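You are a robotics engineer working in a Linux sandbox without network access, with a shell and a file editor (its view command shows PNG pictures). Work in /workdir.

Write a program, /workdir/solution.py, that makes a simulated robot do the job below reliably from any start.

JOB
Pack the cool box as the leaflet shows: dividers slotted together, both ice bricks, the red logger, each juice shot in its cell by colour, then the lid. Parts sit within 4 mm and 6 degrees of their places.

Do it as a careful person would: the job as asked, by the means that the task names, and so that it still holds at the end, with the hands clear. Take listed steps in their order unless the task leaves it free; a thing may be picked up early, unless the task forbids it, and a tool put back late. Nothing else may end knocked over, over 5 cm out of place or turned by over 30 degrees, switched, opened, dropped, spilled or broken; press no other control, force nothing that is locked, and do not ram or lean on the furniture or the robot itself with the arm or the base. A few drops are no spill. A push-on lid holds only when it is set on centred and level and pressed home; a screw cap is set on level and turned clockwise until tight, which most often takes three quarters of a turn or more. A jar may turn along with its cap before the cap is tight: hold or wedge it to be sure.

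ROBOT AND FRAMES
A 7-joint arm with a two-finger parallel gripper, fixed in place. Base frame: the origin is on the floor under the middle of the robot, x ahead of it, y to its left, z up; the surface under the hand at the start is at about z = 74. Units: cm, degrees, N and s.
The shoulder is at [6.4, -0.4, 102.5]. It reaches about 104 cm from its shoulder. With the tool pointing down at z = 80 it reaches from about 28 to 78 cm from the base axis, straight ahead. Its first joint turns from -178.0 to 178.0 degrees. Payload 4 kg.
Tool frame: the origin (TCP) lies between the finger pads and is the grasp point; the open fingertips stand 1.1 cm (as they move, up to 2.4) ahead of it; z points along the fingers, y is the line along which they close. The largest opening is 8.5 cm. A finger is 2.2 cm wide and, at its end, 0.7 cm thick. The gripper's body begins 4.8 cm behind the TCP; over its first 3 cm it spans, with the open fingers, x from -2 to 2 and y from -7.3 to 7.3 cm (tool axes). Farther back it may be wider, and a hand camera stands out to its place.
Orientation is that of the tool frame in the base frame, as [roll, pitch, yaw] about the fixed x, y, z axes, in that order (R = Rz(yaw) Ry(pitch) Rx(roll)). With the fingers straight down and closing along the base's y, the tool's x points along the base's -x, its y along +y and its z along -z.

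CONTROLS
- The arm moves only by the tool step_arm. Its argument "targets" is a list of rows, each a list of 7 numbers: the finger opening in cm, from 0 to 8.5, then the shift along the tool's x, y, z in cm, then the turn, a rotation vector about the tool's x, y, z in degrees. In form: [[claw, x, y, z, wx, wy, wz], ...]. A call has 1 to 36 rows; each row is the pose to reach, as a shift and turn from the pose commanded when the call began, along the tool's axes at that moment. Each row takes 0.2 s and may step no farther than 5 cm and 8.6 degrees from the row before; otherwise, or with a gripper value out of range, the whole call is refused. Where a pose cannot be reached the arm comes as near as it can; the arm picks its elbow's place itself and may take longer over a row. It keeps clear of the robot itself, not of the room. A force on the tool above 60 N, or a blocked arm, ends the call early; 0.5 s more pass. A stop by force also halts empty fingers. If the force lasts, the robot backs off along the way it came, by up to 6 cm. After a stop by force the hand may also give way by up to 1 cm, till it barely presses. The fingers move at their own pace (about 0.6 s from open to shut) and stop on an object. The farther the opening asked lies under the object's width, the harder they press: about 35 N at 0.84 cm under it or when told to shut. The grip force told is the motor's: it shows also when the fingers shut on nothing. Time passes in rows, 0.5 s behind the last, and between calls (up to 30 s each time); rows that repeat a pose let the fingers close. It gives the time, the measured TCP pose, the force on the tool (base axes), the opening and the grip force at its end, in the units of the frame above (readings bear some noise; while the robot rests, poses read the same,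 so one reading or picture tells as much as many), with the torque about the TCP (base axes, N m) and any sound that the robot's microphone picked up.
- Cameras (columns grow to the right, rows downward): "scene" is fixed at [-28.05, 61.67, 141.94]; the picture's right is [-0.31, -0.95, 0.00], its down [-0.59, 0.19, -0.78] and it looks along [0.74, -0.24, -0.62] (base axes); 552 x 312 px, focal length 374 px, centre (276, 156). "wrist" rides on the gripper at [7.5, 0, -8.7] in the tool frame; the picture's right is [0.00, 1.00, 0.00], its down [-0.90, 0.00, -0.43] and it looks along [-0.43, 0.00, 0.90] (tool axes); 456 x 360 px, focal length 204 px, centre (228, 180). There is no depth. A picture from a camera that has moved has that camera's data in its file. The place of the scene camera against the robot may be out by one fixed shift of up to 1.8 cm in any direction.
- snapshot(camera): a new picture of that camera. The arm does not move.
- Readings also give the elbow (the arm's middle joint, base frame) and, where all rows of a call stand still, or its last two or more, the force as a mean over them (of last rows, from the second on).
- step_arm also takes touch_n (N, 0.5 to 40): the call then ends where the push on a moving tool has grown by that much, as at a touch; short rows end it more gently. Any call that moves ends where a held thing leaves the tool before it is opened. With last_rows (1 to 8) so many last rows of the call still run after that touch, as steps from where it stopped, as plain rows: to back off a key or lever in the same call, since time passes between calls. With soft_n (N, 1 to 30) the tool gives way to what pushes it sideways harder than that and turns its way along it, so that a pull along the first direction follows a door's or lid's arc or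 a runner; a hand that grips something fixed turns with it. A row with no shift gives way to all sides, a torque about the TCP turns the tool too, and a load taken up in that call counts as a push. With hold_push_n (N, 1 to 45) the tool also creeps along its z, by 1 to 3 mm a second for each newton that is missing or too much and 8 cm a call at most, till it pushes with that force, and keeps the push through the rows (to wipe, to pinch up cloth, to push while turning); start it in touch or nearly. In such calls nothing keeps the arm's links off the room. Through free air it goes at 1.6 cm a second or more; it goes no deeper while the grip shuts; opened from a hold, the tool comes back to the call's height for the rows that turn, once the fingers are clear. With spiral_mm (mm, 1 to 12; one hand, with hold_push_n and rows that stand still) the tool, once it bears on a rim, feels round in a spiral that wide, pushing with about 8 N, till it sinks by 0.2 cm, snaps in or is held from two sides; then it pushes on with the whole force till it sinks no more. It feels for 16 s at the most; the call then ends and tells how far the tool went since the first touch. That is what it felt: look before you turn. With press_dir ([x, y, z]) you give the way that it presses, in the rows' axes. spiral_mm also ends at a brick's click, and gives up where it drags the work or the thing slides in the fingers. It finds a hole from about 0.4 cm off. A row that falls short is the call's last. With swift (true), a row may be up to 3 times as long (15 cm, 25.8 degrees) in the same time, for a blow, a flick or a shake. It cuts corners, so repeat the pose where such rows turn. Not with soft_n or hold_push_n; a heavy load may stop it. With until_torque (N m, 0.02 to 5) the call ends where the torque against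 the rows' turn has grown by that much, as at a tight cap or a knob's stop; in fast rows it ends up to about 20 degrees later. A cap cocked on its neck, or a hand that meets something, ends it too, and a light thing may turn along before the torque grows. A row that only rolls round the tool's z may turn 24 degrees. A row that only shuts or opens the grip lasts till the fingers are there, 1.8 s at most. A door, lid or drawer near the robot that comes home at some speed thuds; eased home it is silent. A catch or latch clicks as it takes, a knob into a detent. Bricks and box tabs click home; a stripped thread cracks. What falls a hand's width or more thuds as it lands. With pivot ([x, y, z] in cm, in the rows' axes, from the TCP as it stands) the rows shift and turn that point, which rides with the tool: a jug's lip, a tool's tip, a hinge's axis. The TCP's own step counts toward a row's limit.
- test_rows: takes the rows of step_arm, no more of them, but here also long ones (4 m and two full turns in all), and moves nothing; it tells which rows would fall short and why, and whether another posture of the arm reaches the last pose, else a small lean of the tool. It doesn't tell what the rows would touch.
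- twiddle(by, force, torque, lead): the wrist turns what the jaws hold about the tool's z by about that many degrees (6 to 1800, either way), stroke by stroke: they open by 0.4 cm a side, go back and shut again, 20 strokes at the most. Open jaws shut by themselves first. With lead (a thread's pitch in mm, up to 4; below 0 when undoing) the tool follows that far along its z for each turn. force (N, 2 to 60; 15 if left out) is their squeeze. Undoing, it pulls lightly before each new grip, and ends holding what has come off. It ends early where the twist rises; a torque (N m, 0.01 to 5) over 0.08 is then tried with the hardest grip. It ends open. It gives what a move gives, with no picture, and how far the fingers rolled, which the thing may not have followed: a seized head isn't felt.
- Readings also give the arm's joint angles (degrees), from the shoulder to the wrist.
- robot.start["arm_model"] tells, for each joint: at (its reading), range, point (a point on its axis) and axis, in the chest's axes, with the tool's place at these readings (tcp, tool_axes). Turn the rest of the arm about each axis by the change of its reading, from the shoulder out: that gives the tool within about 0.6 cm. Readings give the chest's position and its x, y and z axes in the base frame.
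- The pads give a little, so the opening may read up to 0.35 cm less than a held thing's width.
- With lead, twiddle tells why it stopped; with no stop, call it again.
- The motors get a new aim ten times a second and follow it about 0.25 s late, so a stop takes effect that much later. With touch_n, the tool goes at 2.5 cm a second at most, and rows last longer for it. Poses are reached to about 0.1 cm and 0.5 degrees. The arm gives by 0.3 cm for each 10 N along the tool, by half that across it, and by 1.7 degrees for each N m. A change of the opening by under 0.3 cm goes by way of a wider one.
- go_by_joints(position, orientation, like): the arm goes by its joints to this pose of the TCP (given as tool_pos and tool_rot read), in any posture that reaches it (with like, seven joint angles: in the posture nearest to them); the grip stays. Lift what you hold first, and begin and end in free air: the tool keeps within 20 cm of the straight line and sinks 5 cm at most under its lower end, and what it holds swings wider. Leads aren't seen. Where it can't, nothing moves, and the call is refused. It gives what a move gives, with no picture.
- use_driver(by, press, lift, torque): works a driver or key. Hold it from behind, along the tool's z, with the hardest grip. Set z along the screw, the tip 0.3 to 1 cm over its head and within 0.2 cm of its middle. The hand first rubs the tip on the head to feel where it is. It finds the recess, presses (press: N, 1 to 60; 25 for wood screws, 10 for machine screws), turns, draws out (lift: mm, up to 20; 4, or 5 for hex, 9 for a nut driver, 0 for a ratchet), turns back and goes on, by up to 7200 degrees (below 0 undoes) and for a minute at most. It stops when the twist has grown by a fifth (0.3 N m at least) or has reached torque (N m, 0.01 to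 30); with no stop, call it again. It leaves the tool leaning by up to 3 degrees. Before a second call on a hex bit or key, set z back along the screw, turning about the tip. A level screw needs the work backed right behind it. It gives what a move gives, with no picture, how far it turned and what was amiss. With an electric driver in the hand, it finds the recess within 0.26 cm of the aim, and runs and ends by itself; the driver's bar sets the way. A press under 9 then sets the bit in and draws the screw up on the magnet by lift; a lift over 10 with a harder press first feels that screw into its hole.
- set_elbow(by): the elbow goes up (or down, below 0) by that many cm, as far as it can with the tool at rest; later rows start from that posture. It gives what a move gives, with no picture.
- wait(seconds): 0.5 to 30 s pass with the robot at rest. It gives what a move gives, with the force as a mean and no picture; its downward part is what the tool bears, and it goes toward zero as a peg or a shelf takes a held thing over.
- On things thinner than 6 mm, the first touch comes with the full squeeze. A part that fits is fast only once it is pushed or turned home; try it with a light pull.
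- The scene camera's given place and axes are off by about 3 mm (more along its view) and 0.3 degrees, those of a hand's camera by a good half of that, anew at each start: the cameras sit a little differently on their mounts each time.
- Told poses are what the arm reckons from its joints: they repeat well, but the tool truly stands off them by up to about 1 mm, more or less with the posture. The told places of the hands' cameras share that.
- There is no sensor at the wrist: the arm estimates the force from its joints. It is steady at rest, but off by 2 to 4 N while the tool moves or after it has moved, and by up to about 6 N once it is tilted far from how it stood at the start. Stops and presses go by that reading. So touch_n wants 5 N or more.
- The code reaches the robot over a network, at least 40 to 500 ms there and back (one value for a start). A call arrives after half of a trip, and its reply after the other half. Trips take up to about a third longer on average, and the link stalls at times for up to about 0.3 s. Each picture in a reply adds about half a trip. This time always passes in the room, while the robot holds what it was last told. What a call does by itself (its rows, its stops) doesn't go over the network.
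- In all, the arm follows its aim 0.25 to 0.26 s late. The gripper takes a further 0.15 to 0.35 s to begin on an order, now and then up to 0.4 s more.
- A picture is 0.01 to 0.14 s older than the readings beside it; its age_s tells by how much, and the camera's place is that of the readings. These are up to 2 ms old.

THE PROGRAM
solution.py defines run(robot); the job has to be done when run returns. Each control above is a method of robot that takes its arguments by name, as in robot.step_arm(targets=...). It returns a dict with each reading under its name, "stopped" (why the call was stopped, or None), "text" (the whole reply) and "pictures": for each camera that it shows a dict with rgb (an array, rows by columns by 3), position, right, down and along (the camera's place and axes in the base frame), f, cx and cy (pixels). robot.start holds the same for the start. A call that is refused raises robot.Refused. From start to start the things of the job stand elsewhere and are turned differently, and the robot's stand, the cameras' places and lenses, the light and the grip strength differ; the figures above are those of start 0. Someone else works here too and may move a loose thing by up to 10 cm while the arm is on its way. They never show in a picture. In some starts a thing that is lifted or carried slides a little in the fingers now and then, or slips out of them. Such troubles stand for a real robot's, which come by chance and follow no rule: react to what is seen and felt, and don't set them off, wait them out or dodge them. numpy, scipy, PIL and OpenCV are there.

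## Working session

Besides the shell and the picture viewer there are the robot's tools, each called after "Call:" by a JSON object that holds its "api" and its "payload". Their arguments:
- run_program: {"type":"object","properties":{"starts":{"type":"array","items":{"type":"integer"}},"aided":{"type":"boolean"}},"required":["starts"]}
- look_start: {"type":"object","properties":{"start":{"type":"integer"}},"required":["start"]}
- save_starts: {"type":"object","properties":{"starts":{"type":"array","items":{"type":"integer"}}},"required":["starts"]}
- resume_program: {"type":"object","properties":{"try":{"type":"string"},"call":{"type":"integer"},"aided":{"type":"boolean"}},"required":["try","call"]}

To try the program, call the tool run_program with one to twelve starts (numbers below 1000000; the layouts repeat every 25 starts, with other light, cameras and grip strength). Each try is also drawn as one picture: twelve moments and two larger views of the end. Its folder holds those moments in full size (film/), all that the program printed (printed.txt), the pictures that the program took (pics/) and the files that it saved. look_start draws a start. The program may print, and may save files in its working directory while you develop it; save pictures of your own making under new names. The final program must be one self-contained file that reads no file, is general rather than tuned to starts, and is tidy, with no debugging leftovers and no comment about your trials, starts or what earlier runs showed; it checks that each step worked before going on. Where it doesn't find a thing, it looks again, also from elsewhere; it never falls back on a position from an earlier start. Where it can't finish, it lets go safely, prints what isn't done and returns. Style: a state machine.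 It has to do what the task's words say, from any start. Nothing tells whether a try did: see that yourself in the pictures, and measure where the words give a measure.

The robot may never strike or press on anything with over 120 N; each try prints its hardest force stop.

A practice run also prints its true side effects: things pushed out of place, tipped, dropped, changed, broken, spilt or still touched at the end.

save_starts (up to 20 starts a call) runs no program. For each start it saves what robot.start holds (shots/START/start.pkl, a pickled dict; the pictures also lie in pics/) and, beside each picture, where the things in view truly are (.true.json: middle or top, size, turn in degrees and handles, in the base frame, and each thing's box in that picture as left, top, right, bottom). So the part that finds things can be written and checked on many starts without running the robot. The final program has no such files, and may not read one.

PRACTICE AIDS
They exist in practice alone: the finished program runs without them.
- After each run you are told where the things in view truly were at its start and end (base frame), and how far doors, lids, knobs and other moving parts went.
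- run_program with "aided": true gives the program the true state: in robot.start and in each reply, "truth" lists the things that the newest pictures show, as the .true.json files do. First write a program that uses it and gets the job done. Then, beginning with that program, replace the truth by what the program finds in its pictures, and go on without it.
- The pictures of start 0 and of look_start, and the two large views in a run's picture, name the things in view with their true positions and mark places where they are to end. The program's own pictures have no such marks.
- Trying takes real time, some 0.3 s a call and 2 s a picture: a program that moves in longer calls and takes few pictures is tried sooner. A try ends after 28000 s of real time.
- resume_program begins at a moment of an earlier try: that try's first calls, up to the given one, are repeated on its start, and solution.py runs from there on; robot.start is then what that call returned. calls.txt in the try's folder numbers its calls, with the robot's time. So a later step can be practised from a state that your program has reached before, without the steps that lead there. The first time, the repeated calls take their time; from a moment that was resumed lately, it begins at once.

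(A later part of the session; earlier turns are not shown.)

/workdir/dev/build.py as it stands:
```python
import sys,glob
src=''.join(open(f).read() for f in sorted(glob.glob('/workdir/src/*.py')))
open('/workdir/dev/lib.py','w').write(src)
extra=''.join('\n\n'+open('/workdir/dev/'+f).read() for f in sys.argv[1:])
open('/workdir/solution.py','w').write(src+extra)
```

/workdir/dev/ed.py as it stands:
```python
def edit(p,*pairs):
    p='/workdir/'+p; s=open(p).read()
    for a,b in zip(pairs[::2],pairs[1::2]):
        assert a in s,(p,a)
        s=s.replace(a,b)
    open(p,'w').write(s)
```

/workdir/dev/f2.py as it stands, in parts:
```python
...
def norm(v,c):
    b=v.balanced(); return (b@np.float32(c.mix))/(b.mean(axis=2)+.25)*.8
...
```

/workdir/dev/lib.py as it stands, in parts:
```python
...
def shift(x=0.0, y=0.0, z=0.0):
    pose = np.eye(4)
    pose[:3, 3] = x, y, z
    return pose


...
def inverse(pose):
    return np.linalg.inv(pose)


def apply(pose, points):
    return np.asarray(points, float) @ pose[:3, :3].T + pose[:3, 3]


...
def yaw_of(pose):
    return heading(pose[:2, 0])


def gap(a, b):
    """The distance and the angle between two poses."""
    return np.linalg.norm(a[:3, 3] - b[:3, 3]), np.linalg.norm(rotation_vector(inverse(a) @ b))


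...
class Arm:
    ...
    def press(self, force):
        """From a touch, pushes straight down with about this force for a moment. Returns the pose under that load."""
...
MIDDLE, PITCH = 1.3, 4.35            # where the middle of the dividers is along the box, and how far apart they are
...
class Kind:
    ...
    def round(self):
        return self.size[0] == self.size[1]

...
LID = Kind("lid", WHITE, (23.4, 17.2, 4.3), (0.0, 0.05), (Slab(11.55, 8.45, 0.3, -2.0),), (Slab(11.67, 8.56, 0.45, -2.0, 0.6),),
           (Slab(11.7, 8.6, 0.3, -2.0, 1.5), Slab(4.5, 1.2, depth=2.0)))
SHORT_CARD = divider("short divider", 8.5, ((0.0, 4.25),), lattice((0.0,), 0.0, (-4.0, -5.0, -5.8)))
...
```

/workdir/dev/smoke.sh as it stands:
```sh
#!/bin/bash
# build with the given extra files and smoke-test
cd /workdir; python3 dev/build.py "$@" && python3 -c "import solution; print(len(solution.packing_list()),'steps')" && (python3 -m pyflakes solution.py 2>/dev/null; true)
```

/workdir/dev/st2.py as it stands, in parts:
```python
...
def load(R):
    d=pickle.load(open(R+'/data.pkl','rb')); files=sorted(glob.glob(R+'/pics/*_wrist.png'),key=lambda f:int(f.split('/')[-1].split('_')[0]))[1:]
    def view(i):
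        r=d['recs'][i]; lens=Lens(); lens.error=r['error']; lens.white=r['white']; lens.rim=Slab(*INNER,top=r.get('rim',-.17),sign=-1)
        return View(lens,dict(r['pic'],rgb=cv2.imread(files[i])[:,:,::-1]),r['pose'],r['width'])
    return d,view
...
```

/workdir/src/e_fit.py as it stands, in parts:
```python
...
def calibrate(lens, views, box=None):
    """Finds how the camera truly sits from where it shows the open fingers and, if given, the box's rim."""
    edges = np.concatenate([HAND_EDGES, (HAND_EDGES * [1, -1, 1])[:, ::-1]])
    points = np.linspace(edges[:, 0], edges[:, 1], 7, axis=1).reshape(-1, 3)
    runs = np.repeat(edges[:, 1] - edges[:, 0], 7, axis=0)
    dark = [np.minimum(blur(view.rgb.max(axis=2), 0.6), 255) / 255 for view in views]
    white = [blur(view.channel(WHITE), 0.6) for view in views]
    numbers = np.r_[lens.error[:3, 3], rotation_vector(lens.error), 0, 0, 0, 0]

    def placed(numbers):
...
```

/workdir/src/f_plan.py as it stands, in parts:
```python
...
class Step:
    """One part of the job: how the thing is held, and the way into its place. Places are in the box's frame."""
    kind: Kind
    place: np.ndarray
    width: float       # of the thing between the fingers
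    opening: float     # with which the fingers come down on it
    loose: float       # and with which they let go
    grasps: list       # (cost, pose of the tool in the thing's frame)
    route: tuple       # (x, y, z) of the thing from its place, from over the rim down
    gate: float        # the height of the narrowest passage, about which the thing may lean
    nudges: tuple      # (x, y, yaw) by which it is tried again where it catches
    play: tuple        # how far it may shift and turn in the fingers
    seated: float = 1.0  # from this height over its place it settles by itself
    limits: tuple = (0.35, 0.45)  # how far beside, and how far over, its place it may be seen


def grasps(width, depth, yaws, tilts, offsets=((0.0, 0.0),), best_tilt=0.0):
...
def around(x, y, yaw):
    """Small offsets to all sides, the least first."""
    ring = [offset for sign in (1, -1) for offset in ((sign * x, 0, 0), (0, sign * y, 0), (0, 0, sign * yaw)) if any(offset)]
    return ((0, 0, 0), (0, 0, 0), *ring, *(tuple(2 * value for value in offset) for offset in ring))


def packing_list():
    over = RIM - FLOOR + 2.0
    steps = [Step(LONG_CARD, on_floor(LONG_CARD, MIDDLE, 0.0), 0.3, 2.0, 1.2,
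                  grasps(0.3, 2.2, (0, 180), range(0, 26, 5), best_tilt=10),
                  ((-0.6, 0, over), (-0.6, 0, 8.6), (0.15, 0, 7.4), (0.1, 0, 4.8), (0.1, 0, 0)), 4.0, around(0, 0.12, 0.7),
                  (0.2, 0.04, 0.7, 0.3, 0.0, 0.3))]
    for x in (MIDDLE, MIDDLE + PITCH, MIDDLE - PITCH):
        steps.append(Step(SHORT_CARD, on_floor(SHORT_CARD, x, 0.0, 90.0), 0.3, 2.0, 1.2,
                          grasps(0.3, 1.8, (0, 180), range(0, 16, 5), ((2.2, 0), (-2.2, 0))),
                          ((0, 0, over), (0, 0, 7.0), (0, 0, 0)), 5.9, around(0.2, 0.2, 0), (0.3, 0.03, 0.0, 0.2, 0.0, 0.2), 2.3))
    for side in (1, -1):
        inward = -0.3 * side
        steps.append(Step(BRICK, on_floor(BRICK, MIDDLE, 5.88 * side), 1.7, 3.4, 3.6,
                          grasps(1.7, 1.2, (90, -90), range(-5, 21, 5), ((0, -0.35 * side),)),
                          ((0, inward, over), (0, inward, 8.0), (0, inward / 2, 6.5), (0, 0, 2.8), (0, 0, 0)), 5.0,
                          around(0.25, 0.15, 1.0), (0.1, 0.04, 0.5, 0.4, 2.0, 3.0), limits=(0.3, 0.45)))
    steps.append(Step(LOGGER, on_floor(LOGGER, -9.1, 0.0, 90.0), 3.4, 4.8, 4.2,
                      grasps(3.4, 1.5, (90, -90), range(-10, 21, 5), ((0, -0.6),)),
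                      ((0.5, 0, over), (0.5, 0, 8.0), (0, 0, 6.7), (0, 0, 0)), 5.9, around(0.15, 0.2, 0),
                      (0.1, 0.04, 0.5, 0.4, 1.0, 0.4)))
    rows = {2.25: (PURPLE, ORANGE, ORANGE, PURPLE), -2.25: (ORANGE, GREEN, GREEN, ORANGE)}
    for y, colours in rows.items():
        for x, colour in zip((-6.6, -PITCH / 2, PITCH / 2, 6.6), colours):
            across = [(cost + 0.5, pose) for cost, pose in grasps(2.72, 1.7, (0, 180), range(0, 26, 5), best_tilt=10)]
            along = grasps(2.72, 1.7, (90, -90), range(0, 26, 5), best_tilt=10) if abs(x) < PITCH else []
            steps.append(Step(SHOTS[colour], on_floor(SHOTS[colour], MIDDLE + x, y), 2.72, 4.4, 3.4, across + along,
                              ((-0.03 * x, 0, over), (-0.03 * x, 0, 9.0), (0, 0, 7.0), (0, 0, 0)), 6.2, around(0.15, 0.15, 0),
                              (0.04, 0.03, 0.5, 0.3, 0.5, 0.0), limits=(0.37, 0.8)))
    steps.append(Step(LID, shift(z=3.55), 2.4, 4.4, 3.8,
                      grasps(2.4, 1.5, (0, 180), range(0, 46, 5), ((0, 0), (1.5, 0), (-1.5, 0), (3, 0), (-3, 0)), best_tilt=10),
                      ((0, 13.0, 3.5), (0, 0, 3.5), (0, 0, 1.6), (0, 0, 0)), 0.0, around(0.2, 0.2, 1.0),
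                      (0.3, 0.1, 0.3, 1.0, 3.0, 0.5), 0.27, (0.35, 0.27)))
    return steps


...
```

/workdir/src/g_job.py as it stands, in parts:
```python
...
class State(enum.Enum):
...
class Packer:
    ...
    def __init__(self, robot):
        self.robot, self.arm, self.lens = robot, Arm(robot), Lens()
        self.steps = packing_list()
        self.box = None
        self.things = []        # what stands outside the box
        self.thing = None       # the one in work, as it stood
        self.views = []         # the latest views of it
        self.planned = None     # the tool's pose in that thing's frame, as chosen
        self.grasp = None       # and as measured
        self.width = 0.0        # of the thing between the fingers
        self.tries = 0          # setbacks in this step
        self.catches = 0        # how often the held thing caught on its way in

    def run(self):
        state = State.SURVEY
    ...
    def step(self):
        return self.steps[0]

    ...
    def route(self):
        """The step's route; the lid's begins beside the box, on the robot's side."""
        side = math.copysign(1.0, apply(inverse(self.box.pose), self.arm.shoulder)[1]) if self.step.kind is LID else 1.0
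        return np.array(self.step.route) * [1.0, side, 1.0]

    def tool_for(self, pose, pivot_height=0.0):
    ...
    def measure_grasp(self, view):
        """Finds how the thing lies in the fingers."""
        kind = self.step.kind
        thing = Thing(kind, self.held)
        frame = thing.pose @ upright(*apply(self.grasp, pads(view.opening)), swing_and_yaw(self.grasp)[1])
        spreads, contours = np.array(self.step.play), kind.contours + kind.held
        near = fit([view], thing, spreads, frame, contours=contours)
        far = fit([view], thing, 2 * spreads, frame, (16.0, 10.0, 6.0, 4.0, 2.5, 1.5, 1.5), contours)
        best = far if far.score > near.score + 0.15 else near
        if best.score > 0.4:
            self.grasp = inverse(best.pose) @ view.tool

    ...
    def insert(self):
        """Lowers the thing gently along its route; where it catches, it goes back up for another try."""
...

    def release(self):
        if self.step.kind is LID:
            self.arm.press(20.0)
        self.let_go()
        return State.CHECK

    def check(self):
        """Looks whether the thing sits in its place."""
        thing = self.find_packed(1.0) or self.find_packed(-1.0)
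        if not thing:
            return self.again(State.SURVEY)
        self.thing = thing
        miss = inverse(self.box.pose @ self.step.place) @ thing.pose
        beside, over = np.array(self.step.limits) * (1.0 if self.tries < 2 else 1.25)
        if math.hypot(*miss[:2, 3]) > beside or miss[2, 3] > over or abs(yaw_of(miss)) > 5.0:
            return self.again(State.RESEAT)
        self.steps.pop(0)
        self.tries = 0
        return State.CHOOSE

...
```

```bash
cd /workdir/dev && cat > w5.py <<'E'
import pickle,numpy as np
np.set_printoptions(precision=2,suppress=True,linewidth=200)
D=pickle.load(open('w3.pkl','rb'))
pick=lambda a,b: b if b[0]>a[0]+.15 else a
for name,rows in D.items():
    t=np.array([r['true'] for r in rows]); print(name,len(rows),'true',t.mean(0),t.std(0),'max',np.abs(t).max(0))
    for lab,i in (('now',1),('swell',3)):
        F=[pick(r['fits'][i],r['fits'][i+1]) for r in rows]; b=np.array([f[3] for f in F]); m=np.array([f[1] for f in F])
        print('   ',lab,'bottom',b.mean(0),b.std(0),'|d| p50,90,97,max',np.percentile(np.linalg.norm(b,axis=1),[50,90,97,100]),'lateral',np.percentile(np.linalg.norm(b[:,:2],axis=1),[50,90,97,100]),'err',(m-t).std(0),'corr x',np.corrcoef(m[:,0],t[:,0])[0,1].round(2))
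E
python3 w5.py
```

```text
long 55 true [-0.06  0.01 -0.01] [0.07 0.06 0.3 ] max [0.2  0.11 1.56]
    now bottom [-0.03  0.   -0.14] [0.05 0.03 0.29] |d| p50,90,97,max [0.12 0.25 1.15 1.37] lateral [0.05 0.1  0.13 0.17] err [0.06 0.05 0.2 ] corr x 0.57
    swell bottom [-0.03  0.   -0.08] [0.05 0.03 0.09] |d| p50,90,97,max [0.1  0.16 0.3  0.44] lateral [0.05 0.1  0.15 0.17] err [0.07 0.05 0.33] corr x 0.38
brick 92 true [-0.   -0.01 -0.02] [0.06 0.04 0.1 ] max [0.16 0.16 0.41]
    now bottom [ 0.05  0.   -0.09] [0.05 0.04 0.1 ] |d| p50,90,97,max [0.12 0.2  0.28 0.54] lateral [0.07 0.12 0.16 0.2 ] err [0.05 0.05 0.07] corr x 0.57
    swell bottom [ 0.08  0.   -0.06] [0.06 0.04 0.1 ] |d| p50,90,97,max [0.13 0.21 0.28 0.51] lateral [0.1  0.15 0.2  0.23] err [0.05 0.05 0.07] corr x 0.57
logger 46 true [-0.02  0.01  0.09] [0.06 0.06 0.24] max [0.12 0.14 1.07]
    now bottom [ 0.06 -0.    0.05] [0.07 0.05 0.32] |d| p50,90,97,max [0.11 0.54 0.86 1.21] lateral [0.08 0.16 0.2  0.26] err [0.11 0.06 0.21] corr x 0.23
    swell bottom [ 0.07 -0.    0.04] [0.08 0.05 0.25] |d| p50,90,97,max [0.16 0.29 0.53 1.31] lateral [0.11 0.15 0.17 0.18] err [0.07 0.06 0.1 ] corr x 0.02
shot 322 true [0.   0.   0.12] [0.07 0.05 0.12] max [0.21 0.15 0.5 ]
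    now bottom [ 0.02  0.01 -0.1 ] [0.13 0.04 0.14] |d| p50,90,97,max [0.18 0.32 0.39 0.61] lateral [0.11 0.22 0.27 0.45] err [0.11 0.05 0.18] corr x 0.08
    swell bottom [ 0.01  0.02 -0.12] [0.05 0.04 0.12] |d| p50,90,97,max [0.14 0.27 0.33 0.7 ] lateral [0.05 0.09 0.11 0.3 ] err [0.08 0.05 0.16] corr x 0.01
lid 46 true [ 0.05  0.   -0.01] [0.11 0.09 0.09] max [0.33 0.25 0.45]
    now bottom [ 0.03 -0.01  0.02] [0.1  0.14 0.09] |d| p50,90,97,max [0.08 0.4  0.43 0.47] lateral [0.06 0.38 0.42 0.43] err [0.08 0.06 0.06] corr x 0.75
    swell bottom [ 0.02 -0.01  0.02] [0.11 0.13 0.1 ] |d| p50,90,97,max [0.08 0.41 0.45 0.52] lateral [0.06 0.4  0.42 0.43] err [0.09 0.06 0.07] corr x 0.68
```

```bash
cd /workdir && for s in 421 422 416; do echo == $s; grep -A70 "^PICK 15" runs/044_start$s/log.txt | grep -v "search\|cool box" | cut -c1-130 | sed 's/stopped in row \([0-9]*\): the force on the tool changed by as much a\?/row\1 touch/' | grep -A60 "width 2" | grep -v "^ALIGN\|^INSERT\|^CARRY\|^CHOOSE\|^FINISH\|^notes\|placed"; done | head -90; for f in runs/04[14]*/log.txt; do echo -n "$(echo $f | cut -c15-17): $(grep -A8 '^INSERT 15' $f | grep -o 'left -\?[0-9.]*' | cut -c6- | tr '\n' ' ')| "; done
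```

```text
== 421
    width 2.4 tilt 10 roll 76 lean 0.1
      fit lid 0.97 d[0.02 0.01 0.15][ 0.14  0.32 -0.54] err[-0.11  0.03  0.13] yaw0.0 tilt0.1/0
      fit lid 0.97 d[0.02 0.01 0.15][ 0.12  0.32 -0.54] err[-0.11  0.03  0.13] yaw0.0 tilt0.1/0
    slide [ 0.12 -0.01  0.12] -0.3
    held err[-0.11  0.03  0.13] yaw0.0 tilt0.1/0 w 2.4
    call 364 row5 touch [-1.2  2.2  4.2] 2.4 
    left 0.44 [-1.4  1.2  0.8] lean 0.3
      fit lid 0.97 d[-0.07 -0.03 -0.09][-0.55 -0.32  0.42] err[-0.07 -0.04  0.12] yaw0.4 tilt0.4/1
      fit lid 0.97 d[-0.08 -0.03 -0.09][-0.58 -0.32  0.43] err[-0.08 -0.04  0.12] yaw0.4 tilt0.5/1
    slide [-0.11  0.02 -0.08] 0.6
    held err[-0.07 -0.04  0.12] yaw0.4 tilt0.4/1 w 2.4
    call 371 row5 touch [-0.8 -0.5  1.5] 2.4 
    left 0.31 [-0.9  0.3  1.8] lean 0.1
      fit lid 0.97 d[ 0.02 -0.01  0.06][-0.14 -0.4  -0.1 ] err[-0.13  0.04  0.11] yaw0.1 tilt0.3/0
      fit lid 0.97 d[ 0.04 -0.01  0.06][-0.14 -0.4  -0.1 ] err[-0.12  0.04  0.11] yaw0.1 tilt0.3/0
    slide [ 0.1  -0.1   0.07] -0.4
    held err[-0.13  0.04  0.11] yaw0.1 tilt0.3/0 w 2.4
    call 378 row5 touch [-0.6 -0.1  3.9] 2.4 
    left 0.50 [0.6 0.9 0. ] lean 0.1
      fit lid 0.97 d[-0.01  0.   -0.04][ 0.05 -0.79 -0.06] err[-0.02  0.02  0.05] yaw0.1 tilt0.9/1
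      fit lid 0.97 d[-0.01  0.   -0.04][ 0.05 -0.79 -0.06] err[-0.02  0.02  0.05] yaw0.1 tilt0.9/1
    slide [-0.09  0.03  0.02] 0.4
    held err[-0.02  0.02  0.05] yaw0.1 tilt0.9/1 w 2.4
    call 385 row5 touch [-0.5  0.8  4.2] 2.4 
    left 0.58 [-1.   2.6  2.6] lean 0.2
      fit lid 0.97 d[ 0.   -0.01  0.  ][-0.11  0.03  0.1 ] err[-0.03  0.01  0.03] yaw0.1 tilt0.1/0
      fit lid 0.97 d[ 0.   -0.01  0.  ][-0.11  0.03  0.1 ] err[-0.03  0.01  0.03] yaw0.1 tilt0.1/0
    slide [ 0.   -0.    0.03] -1.2
    held err[-0.03  0.01  0.03] yaw0.1 tilt0.1/0 w 2.4
    left 0.13 [-1.2  0.8  9. ] lean 0.4
RELEASE 15 lid call 392 t 831.5
    call 393  [-3.5  0.6 14.7] 2.4 
    call 394  [-4.4 -0.8 20.8] 2.4 
CHECK 15 lid call 397 t 838.3
      fit lid 1.00 d[0.08 0.02 0.1 ][-0.    0.    0.22] err[-0.04 -0.09  0.1 ] yaw-0.4 tilt0.0/0
    seen 15 [0.08 0.02 0.1 ] 0.5
== 422
    width 2.41 tilt 15 roll -44 lean 0.1
      fit lid 0.98 d[-0.08 -0.01 -0.46][-0.1  -2.82 -0.06] err[ 0.06 -0.05 -0.01] yaw0.4 tilt2.6/2
      fit lid 0.97 d[-0.09 -0.01 -0.46][-0.08 -2.83 -0.06] err[ 0.04 -0.05 -0.01] yaw0.4 tilt2.6/2
    slide [-0.05  0.03 -0.38] 1.6
    held err[ 0.06 -0.05 -0.01] yaw0.4 tilt2.6/2 w 2.41
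    left 0.29 [ 0.2 -3.4  0. ] lean 0.3
      fit lid 0.97 d[ 0.01 -0.02  0.03][-0.26  0.29  0.12] err[0.04 0.01 0.01] yaw-0.5 tilt0.4/1
      fit lid 0.97 d[ 0.01 -0.02  0.03][-0.26  0.3   0.12] err[0.04 0.01 0.01] yaw-0.5 tilt0.4/1
    slide [-0.02  0.09  0.01] -1.9
    held err[0.04 0.01 0.01] yaw-0.5 tilt0.4/1 w 2.41
    left 0.29 [-1.3 -1.6  0.7] lean 0.2
      fit lid 0.99 d[ 0.02  0.05 -0.01][ 0.63 -0.09 -0.19] err[ 0.04 -0.13 -0.01] yaw-0.4 tilt0.5/0
      fit lid 0.99 d[ 0.02  0.05 -0.01][ 0.63 -0.09 -0.19] err[ 0.04 -0.13 -0.01] yaw-0.4 tilt0.4/0
    slide [-0.02 -0.21  0.02] -2.6
    held err[ 0.05 -0.13 -0.01] yaw-0.4 tilt0.5/0 w 2.41
    left 0.12 [2.5 0.  4.2] lean 0.4
RELEASE 15 lid call 386 t 749.3
    call 388  [-0.3 -4.1 14. ] 2.41 
    call 389  [-1.3 -6.1 19.8] 2.41 
    call 390  [-2.  -7.4 23.8] 2.41 
CHECK 15 lid call 393 t 757.9
      fit lid 0.99 d[-0.01  0.04  0.  ][-0.   -0.   -0.17] err[ 0.11 -0.03  0.  ] yaw-0.4 tilt0.0/0
    seen 15 [ 0.07 -0.05  0.  ] 0.1
== 416
    width 2.39 tilt 20 roll -46 lean 0.0
      fit lid 0.98 d[ 0.   -0.02  0.05][ 0.11  0.14 -0.26] err[ 0.02 -0.08  0.06] yaw-0.1 tilt0.3/0
      fit lid 0.98 d[ 0.   -0.02  0.05][ 0.12  0.14 -0.26] err[ 0.02 -0.08  0.05] yaw-0.1 tilt0.3/0
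    slide [0.08 0.05 0.03] -0.2
    held err[ 0.02 -0.08  0.05] yaw-0.1 tilt0.3/0 w 2.39
    left 0.30 [ 3.4  2.1 -0.4] lean 0.1
      fit lid 0.99 d[ 0.01  0.02 -0.  ][0.11 0.03 0.05] err[ 0.06 -0.14  0.04] yaw0.3 tilt0.1/0
      fit lid 0.99 d[ 0.01  0.02 -0.  ][0.11 0.03 0.05] err[ 0.06 -0.14  0.04] yaw0.3 tilt0.0/0
    slide [-0.03  0.09  0.01] -0.3
    held err[ 0.06 -0.14  0.04] yaw0.3 tilt0.1/0 w 2.39
    left 0.05 [5.  2.4 1.9] lean 0.3
RELEASE 15 lid call 386 t 781.1
    call 389  [ 2.5 -1.6 15.9] 2.39 
    call 390  [ 1.5 -1.1 20.8] 2.39 
CHECK 15 lid call 393 t 790.0
      fit lid 1.00 d[0.06 0.01 0.01][-0.   -0.   -0.02] err[ 0.05 -0.17  0.01] yaw0.5 tilt0.0/0
    seen 15 [-0.03 -0.07  0.01] 0.2
400: 0.06 | 401: 0.34 0.30 0.15 | 402: 0.17 | 403: 0.08 | 404: 0.72 0.33 0.67 0.07 | 405: 0.29 0.33 0.07 | 406: 0.01 | 407: 0.04 | 408: 0.03 | 409: 0.08 | 410: 0.14 | 411: 0.21 | 412: 0.04 | 413: 0.08 | 414: | 415: 0.04 | 416: 0.30 0.05 | 417: 0.09 | 418: 0.09 | 419: 0.05 | 420: 0.03 | 421: 0.44 0.31 0.50 0.58 0.13 | 422: 0.29 0.29 0.12 | 423: 0.22 | 
```

```bash
cd /workdir && cp -r src dev/src_v2 && python3 - <<'E'
import sys; sys.path.insert(0,'dev')
from ed import edit
edit('src/f_plan.py',
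'''    play: tuple        # how far it may shift and turn in the fingers
    seated: float = 1.0  # from this height over its place it settles by itself
    limits: tuple = (0.35, 0.45)  # how far beside, and how far over, its place it may be seen
''',
'''    play: tuple        # how far it may shift and turn in the fingers
    doubt: float = 0.0            # a smaller slide in the fingers can't be told from the picture's own error
    seated: float = 1.0           # from this height over its place it settles by itself
    limits: tuple = (0.35, 0.45)  # how far beside, and how far over, its place it may be seen
''',
'''    for x in (MIDDLE, MIDDLE + PITCH, MIDDLE - PITCH):
''',
'''    # A short divider first comes down astride the long one, which centres it, and then slides along into the slot.
    for x in (MIDDLE, MIDDLE + PITCH, MIDDLE - PITCH):
''',
'''                          ((0, 0, over), (0, 0, 7.0), (0, 0, 0)), 5.9, around(0.2, 0.2, 0), (0.3, 0.03, 0.0, 0.2, 0.0, 0.2), 2.3))
''',
'''                          ((-0.9, 0, over), (-0.9, 0, 7.0), (-0.9, 0, 5.0), (0, 0, 3.9), (0, 0, 0)), 5.9,
                          around(0.2, 0.2, 0), (0.0, 0.03, 0.0, 0.2, 0.0, 0.2), seated=2.3))
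''',
'''(0.1, 0.04, 0.5, 0.4, 1.0, 0.4)))''','''(0.1, 0.04, 0.5, 0.4, 1.0, 0.4), doubt=0.65))''',
'''limits=(0.37, 0.8)))''','''doubt=0.65, limits=(0.34, 0.8)))''',
'''(0.3, 0.1, 0.3, 1.0, 3.0, 0.5), 0.27, (0.35, 0.27)))''','''(0.3, 0.1, 0.3, 1.0, 3.0, 0.5), seated=0.27, limits=(0.35, 0.27)))''')
edit('src/g_job.py',
'''        """The step's route; the lid's begins beside the box, on the robot's side."""
        side = math.copysign(1.0, apply(inverse(self.box.pose), self.arm.shoulder)[1]) if self.step.kind is LID else 1.0
        return np.array(self.step.route) * [1.0, side, 1.0]
''',
'''        """The step's route. The lid's and the short dividers' are given for a robot at +x, +y and mirrored to suit."""
        sides = np.copysign(1.0, apply(inverse(self.box.pose), self.arm.shoulder))
        return np.array(self.step.route) * (sides if self.step.kind in (LID, SHORT_CARD) else 1.0)
''',
'''        if best.score > 0.4:
            self.grasp''',
'''        slid = gap(thing.pose @ shift(z=-kind.height), best.pose @ shift(z=-kind.height))[0]
        if best.score > 0.4 and (self.catches or slid > self.step.doubt):
            self.grasp''',
'''        self.catches = 0        # how often the held thing caught on its way in
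''',
'''        self.catches = 0        # how often the held thing caught on its way in
        self.pressed = False    # whether the lid has been pressed home since it was last taken
''',
'''        self.catches = 0
        return State.CARRY
''',
'''        self.catches, self.pressed = 0, False
        return State.CARRY
''',
'''    def release(self):
        if self.step.kind is LID:
            self.arm.press(20.0)
''',
'''    def release(self):
        """Lets go of the thing in its place; the lid is first pressed home."""
        if self.step.kind is LID:
            self.arm.press(20.0)
            self.pressed = True
''',
'''        if math.hypot(*miss[:2, 3]) > beside or miss[2, 3] > over or abs(yaw_of(miss)) > 5.0:
''',
'''        loose = self.step.kind is LID and not self.pressed
        if loose or math.hypot(*miss[:2, 3]) > beside or miss[2, 3] > over or abs(yaw_of(miss)) > 5.0:
''')
edit('src/e_fit.py','''    """Finds how the camera truly sits from where it shows the open fingers and, if given, the box's rim."""''',
'''    """Finds how the camera truly sits from where it shows the open fingers and the box, and how high it shows the rim."""''')
E
cat > dev/inj10.py <<'E'
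STOP=3
def inject(p,state,k,S):
    if state is State.INSERT and 1<=k<=3 and not S.get(('i',k)):
        S['i',k]=1; e=(0.33,-0.36,0.4)[k-1]*(1 if int(p.arm.shoulder[2]*1000)%2 else -1); p.grasp=shift(x=e)@p.grasp; print('err',k,e,end=' ')
    return state
E
dev/smoke.sh log.py inj10.py
```

```text
16 steps
```

Call:
{"api": "run_program", "payload": {"starts": [414,410,420,400], "aided": true}}

```text
start 414: the program ran to its end; ended at 280 s after 144 calls; force stops 0; side effects: none; picture: runs/045_start414/film.png
truly, at the start (base frame, cm): white cool box middle [58.4, 50.4, 79.7], turned 46.0 degrees; white foam lid middle [38.0, 67.6, 76.1], turned 152.0 degrees; long card divider middle [22.7, 57.7, 77.9], turned -41.0 degrees; short card divider middle [16.0, 58.7, 77.9], turned -41.0 degrees; short card divider middle [24.7, 51.3, 77.9], turned -41.0 degrees; short card divider middle [13.7, 56.0, 77.9], turned -41.0 degrees; red temperature logger middle [41.8, 40.9, 78.1], turned 82.0 degrees; blue ice brick middle [71.2, 27.8, 78.8], turned -44.0 degrees; blue ice brick middle [75.4, 32.1, 78.8], turned -44.0 degrees; orange juice shot middle [64.1, 24.4, 78.6], turned -44.0 degrees; green juice shot middle [45.7, 27.5, 78.2], turned 90.0 degrees; green juice shot middle [68.1, 20.5, 78.6], turned 30.0 degrees; orange juice shot middle [76.9, 9.9, 78.2], turned -134.0 degrees; purple juice shot middle [59.1, 19.2, 78.6], turned 104.0 degrees; orange juice shot middle [55.5, 13.6, 78.2], turned -130.0 degrees; orange juice shot middle [60.0, 28.3, 78.6], turned 178.0 degrees
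truly, at the end (base frame, cm): white cool box middle [58.9, 50.5, 79.7], turned 47.0 degrees; white foam lid middle [38.0, 67.6, 76.1], turned 152.0 degrees; long card divider middle [59.8, 51.5, 78.7], turned -133.0 degrees; short card divider middle [59.8, 51.4, 78.7], turned -42.0 degrees; short card divider middle [56.8, 48.2, 78.7], turned -44.0 degrees; short card divider middle [62.8, 54.7, 78.7], turned -40.0 degrees; red temperature logger middle [41.8, 40.9, 78.1], turned 82.0 degrees; blue ice brick middle [71.2, 27.8, 78.8], turned -44.0 degrees; blue ice brick middle [75.4, 32.1, 78.8], turned -44.0 degrees; orange juice shot middle [64.1, 24.4, 78.6], turned -44.0 degrees; green juice shot middle [45.7, 27.5, 78.2], turned 90.0 degrees; green juice shot middle [68.1, 20.5, 78.6], turned 30.0 degrees; orange juice shot middle [76.9, 9.9, 78.2], turned -134.0 degrees; purple juice shot middle [59.1, 19.2, 78.6], turned 104.0 degrees; orange juice shot middle [55.5, 13.6, 78.2], turned -130.0 degrees; orange juice shot middle [60.0, 28.3, 78.6], turned 178.0 degrees
err 1 -0.33 err 2 0.36 err 3 -0.4 notes 3:catch6.2 3:catch6.2 3:catch6.2 | t 279.6 calls 144 fmax 13

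start 410: the program ran to its end; ended at 230 s after 121 calls; force stops 0; side effects: none; picture: runs/045_start410/film.png
truly, at the start (base frame, cm): white cool box middle [57.7, 50.0, 79.7], turned 35.0 degrees; white foam lid middle [45.7, 75.1, 76.1], turned 117.0 degrees; long card divider middle [28.3, 60.1, 77.9], turned -48.0 degrees; short card divider middle [21.8, 62.0, 77.9], turned -48.0 degrees; short card divider middle [29.4, 53.5, 77.9], turned -48.0 degrees; short card divider middle [19.1, 59.6, 77.9], turned -48.0 degrees; red temperature logger middle [40.5, 39.2, 78.1], turned -55.0 degrees; blue ice brick middle [74.2, 31.5, 78.8], turned -45.0 degrees; blue ice brick middle [78.5, 35.8, 78.8], turned -45.0 degrees; orange juice shot middle [67.0, 28.3, 78.6], turned -45.0 degrees; green juice shot middle [48.1, 34.5, 78.2], turned -59.0 degrees; green juice shot middle [71.0, 24.3, 78.6], turned 29.0 degrees; orange juice shot middle [71.2, 14.9, 78.6], turned -160.0 degrees; purple juice shot middle [54.6, 19.8, 78.2], turned -121.0 degrees; orange juice shot middle [61.2, 13.5, 78.2], turned -164.0 degrees; orange juice shot middle [63.1, 32.2, 78.6], turned 177.0 degrees
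truly, at the end (base frame, cm): white cool box middle [58.1, 49.8, 79.7], turned 36.0 degrees; white foam lid middle [45.7, 75.1, 76.1], turned 117.0 degrees; long card divider middle [59.2, 50.6, 78.7], turned -144.0 degrees; short card divider middle [59.2, 50.7, 78.7], turned -54.0 degrees; short card divider middle [55.6, 48.0, 78.7], turned -54.0 degrees; short card divider middle [62.7, 53.2, 78.7], turned -54.0 degrees; red temperature logger middle [40.5, 39.2, 78.1], turned -55.0 degrees; blue ice brick middle [74.2, 31.5, 78.8], turned -45.0 degrees; blue ice brick middle [78.5, 35.8, 78.8], turned -45.0 degrees; orange juice shot middle [67.0, 28.3, 78.6], turned -45.0 degrees; green juice shot middle [48.1, 34.5, 78.2], turned -59.0 degrees; green juice shot middle [71.0, 24.3, 78.6], turned 29.0 degrees; orange juice shot middle [71.2, 14.9, 78.6], turned -160.0 degrees; purple juice shot middle [54.6, 19.8, 78.2], turned -121.0 degrees; orange juice shot middle [61.2, 13.5, 78.2], turned -164.0 degrees; orange juice shot middle [63.1, 32.2, 78.6], turned 177.0 degrees
err 1 -0.33 err 2 0.36 err 3 -0.4 notes 3:catch6.1 | t 230.2 calls 121 fmax 12

start 420: the program ran to its end; ended at 331 s after 170 calls; force stops 0; side effects: none; picture: runs/045_start420/film.png
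truly, at the start (base frame, cm): white cool box middle [60.2, 45.6, 79.7], turned 38.0 degrees; white foam lid middle [42.7, 63.7, 76.1], turned -37.0 degrees; long card divider middle [28.1, 54.0, 77.9], turned -57.0 degrees; short card divider middle [22.0, 56.8, 77.9], turned -57.0 degrees; short card divider middle [28.2, 47.2, 77.9], turned -57.0 degrees; short card divider middle [19.0, 54.9, 77.9], turned -57.0 degrees; red temperature logger middle [41.9, 37.9, 78.1], turned -163.0 degrees; blue ice brick middle [74.5, 24.4, 78.8], turned -44.0 degrees; blue ice brick middle [78.6, 28.7, 78.8], turned -44.0 degrees; orange juice shot middle [67.3, 21.1, 78.6], turned -44.0 degrees; green juice shot middle [58.2, 19.8, 78.6], turned -7.0 degrees; green juice shot middle [71.3, 17.2, 78.6], turned 30.0 degrees; orange juice shot middle [75.1, 0.3, 78.2], turned 140.0 degrees; purple juice shot middle [62.3, 15.9, 78.6], turned 104.0 degrees; orange juice shot middle [66.3, 12.0, 78.6], turned 141.0 degrees; orange juice shot middle [64.3, 27.8, 78.6], turned -129.0 degrees
truly, at the end (base frame, cm): white cool box middle [60.7, 45.6, 79.7], turned 38.0 degrees; white foam lid middle [42.7, 63.7, 76.1], turned -37.0 degrees; long card divider middle [61.8, 46.4, 78.7], turned -142.0 degrees; short card divider middle [65.3, 49.1, 78.7], turned 127.0 degrees; short card divider middle [58.4, 43.6, 78.7], turned -52.0 degrees; short card divider middle [61.8, 46.4, 78.7], turned 128.0 degrees; red temperature logger middle [41.9, 37.9, 78.1], turned -163.0 degrees; blue ice brick middle [74.5, 24.4, 78.8], turned -44.0 degrees; blue ice brick middle [78.6, 28.7, 78.8], turned -44.0 degrees; orange juice shot middle [67.3, 21.1, 78.6], turned -44.0 degrees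; green juice shot middle [58.2, 19.8, 78.6], turned -7.0 degrees; green juice shot middle [71.3, 17.2, 78.6], turned 30.0 degrees; orange juice shot middle [75.1, 0.3, 78.2], turned 140.0 degrees; purple juice shot middle [62.3, 15.9, 78.6], turned 104.0 degrees; orange juice shot middle [66.3, 12.0, 78.6], turned 141.0 degrees; orange juice shot middle [64.3, 27.8, 78.6], turned -129.0 degrees
err 1 -0.33 err 2 0.36 err 3 -0.4 notes 1:catch6.6 3:CHOOSE>SURVEY@99 3:catch6.2 3:catch6.2 3:catch6.2 | t 330.6 calls 170 fmax 12

start 400: the program ran to its end; ended at 333 s after 162 calls; force stops 0; side effects: none; picture: runs/045_start400/film.png
truly, at the start (base frame, cm): white cool box middle [47.2, 42.0, 79.7], turned -114.0 degrees; white foam lid middle [40.3, 75.5, 76.1], turned -53.0 degrees; long card divider middle [24.7, 59.9, 77.9], turned -38.0 degrees; short card divider middle [18.0, 60.7, 77.9], turned -38.0 degrees; short card divider middle [27.0, 53.6, 77.9], turned -38.0 degrees; short card divider middle [15.8, 57.8, 77.9], turned -38.0 degrees; red temperature logger middle [27.8, 47.4, 78.9], turned 32.0 degrees; blue ice brick middle [70.7, 28.0, 78.8], turned -45.0 degrees; blue ice brick middle [75.0, 32.2, 78.8], turned -45.0 degrees; orange juice shot middle [63.5, 24.7, 78.6], turned -45.0 degrees; green juice shot middle [54.4, 23.6, 78.6], turned -8.0 degrees; green juice shot middle [67.5, 20.8, 78.6], turned 29.0 degrees; orange juice shot middle [66.3, 11.7, 78.6], turned 66.0 degrees; purple juice shot middle [58.4, 19.7, 78.6], turned 103.0 degrees; orange juice shot middle [62.4, 15.7, 78.6], turned 140.0 degrees; orange juice shot middle [59.5, 28.7, 78.6], turned 177.0 degrees
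truly, at the end (base frame, cm): white cool box middle [46.9, 42.0, 79.7], turned -113.0 degrees; white foam lid middle [40.3, 75.5, 76.1], turned -53.0 degrees; long card divider middle [46.3, 40.8, 78.7], turned -113.0 degrees; short card divider middle [46.4, 40.8, 78.7], turned 157.0 degrees; short card divider middle [48.0, 44.9, 78.7], turned 156.0 degrees; short card divider middle [44.7, 36.8, 78.7], turned 157.0 degrees; red temperature logger middle [27.8, 47.4, 78.9], turned 32.0 degrees; blue ice brick middle [70.7, 28.0, 78.8], turned -45.0 degrees; blue ice brick middle [75.0, 32.2, 78.8], turned -45.0 degrees; orange juice shot middle [63.5, 24.7, 78.6], turned -45.0 degrees; green juice shot middle [54.4, 23.6, 78.6], turned -8.0 degrees; green juice shot middle [67.5, 20.8, 78.6], turned 29.0 degrees; orange juice shot middle [66.3, 11.7, 78.6], turned 66.0 degrees; purple juice shot middle [58.4, 19.7, 78.6], turned 103.0 degrees; orange juice shot middle [62.4, 15.7, 78.6], turned 140.0 degrees; orange juice shot middle [59.5, 28.7, 78.6], turned 177.0 degrees
err 1 -0.33 err 2 0.36 err 3 -0.4 notes 1:catch6.1 3:catch6.2 3:catch6.2 3:catch6.2 | t 332.2 calls 162 fmax 14
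```

```bash
cd /workdir && dev/smoke.sh log.py
```

```text
16 steps
```

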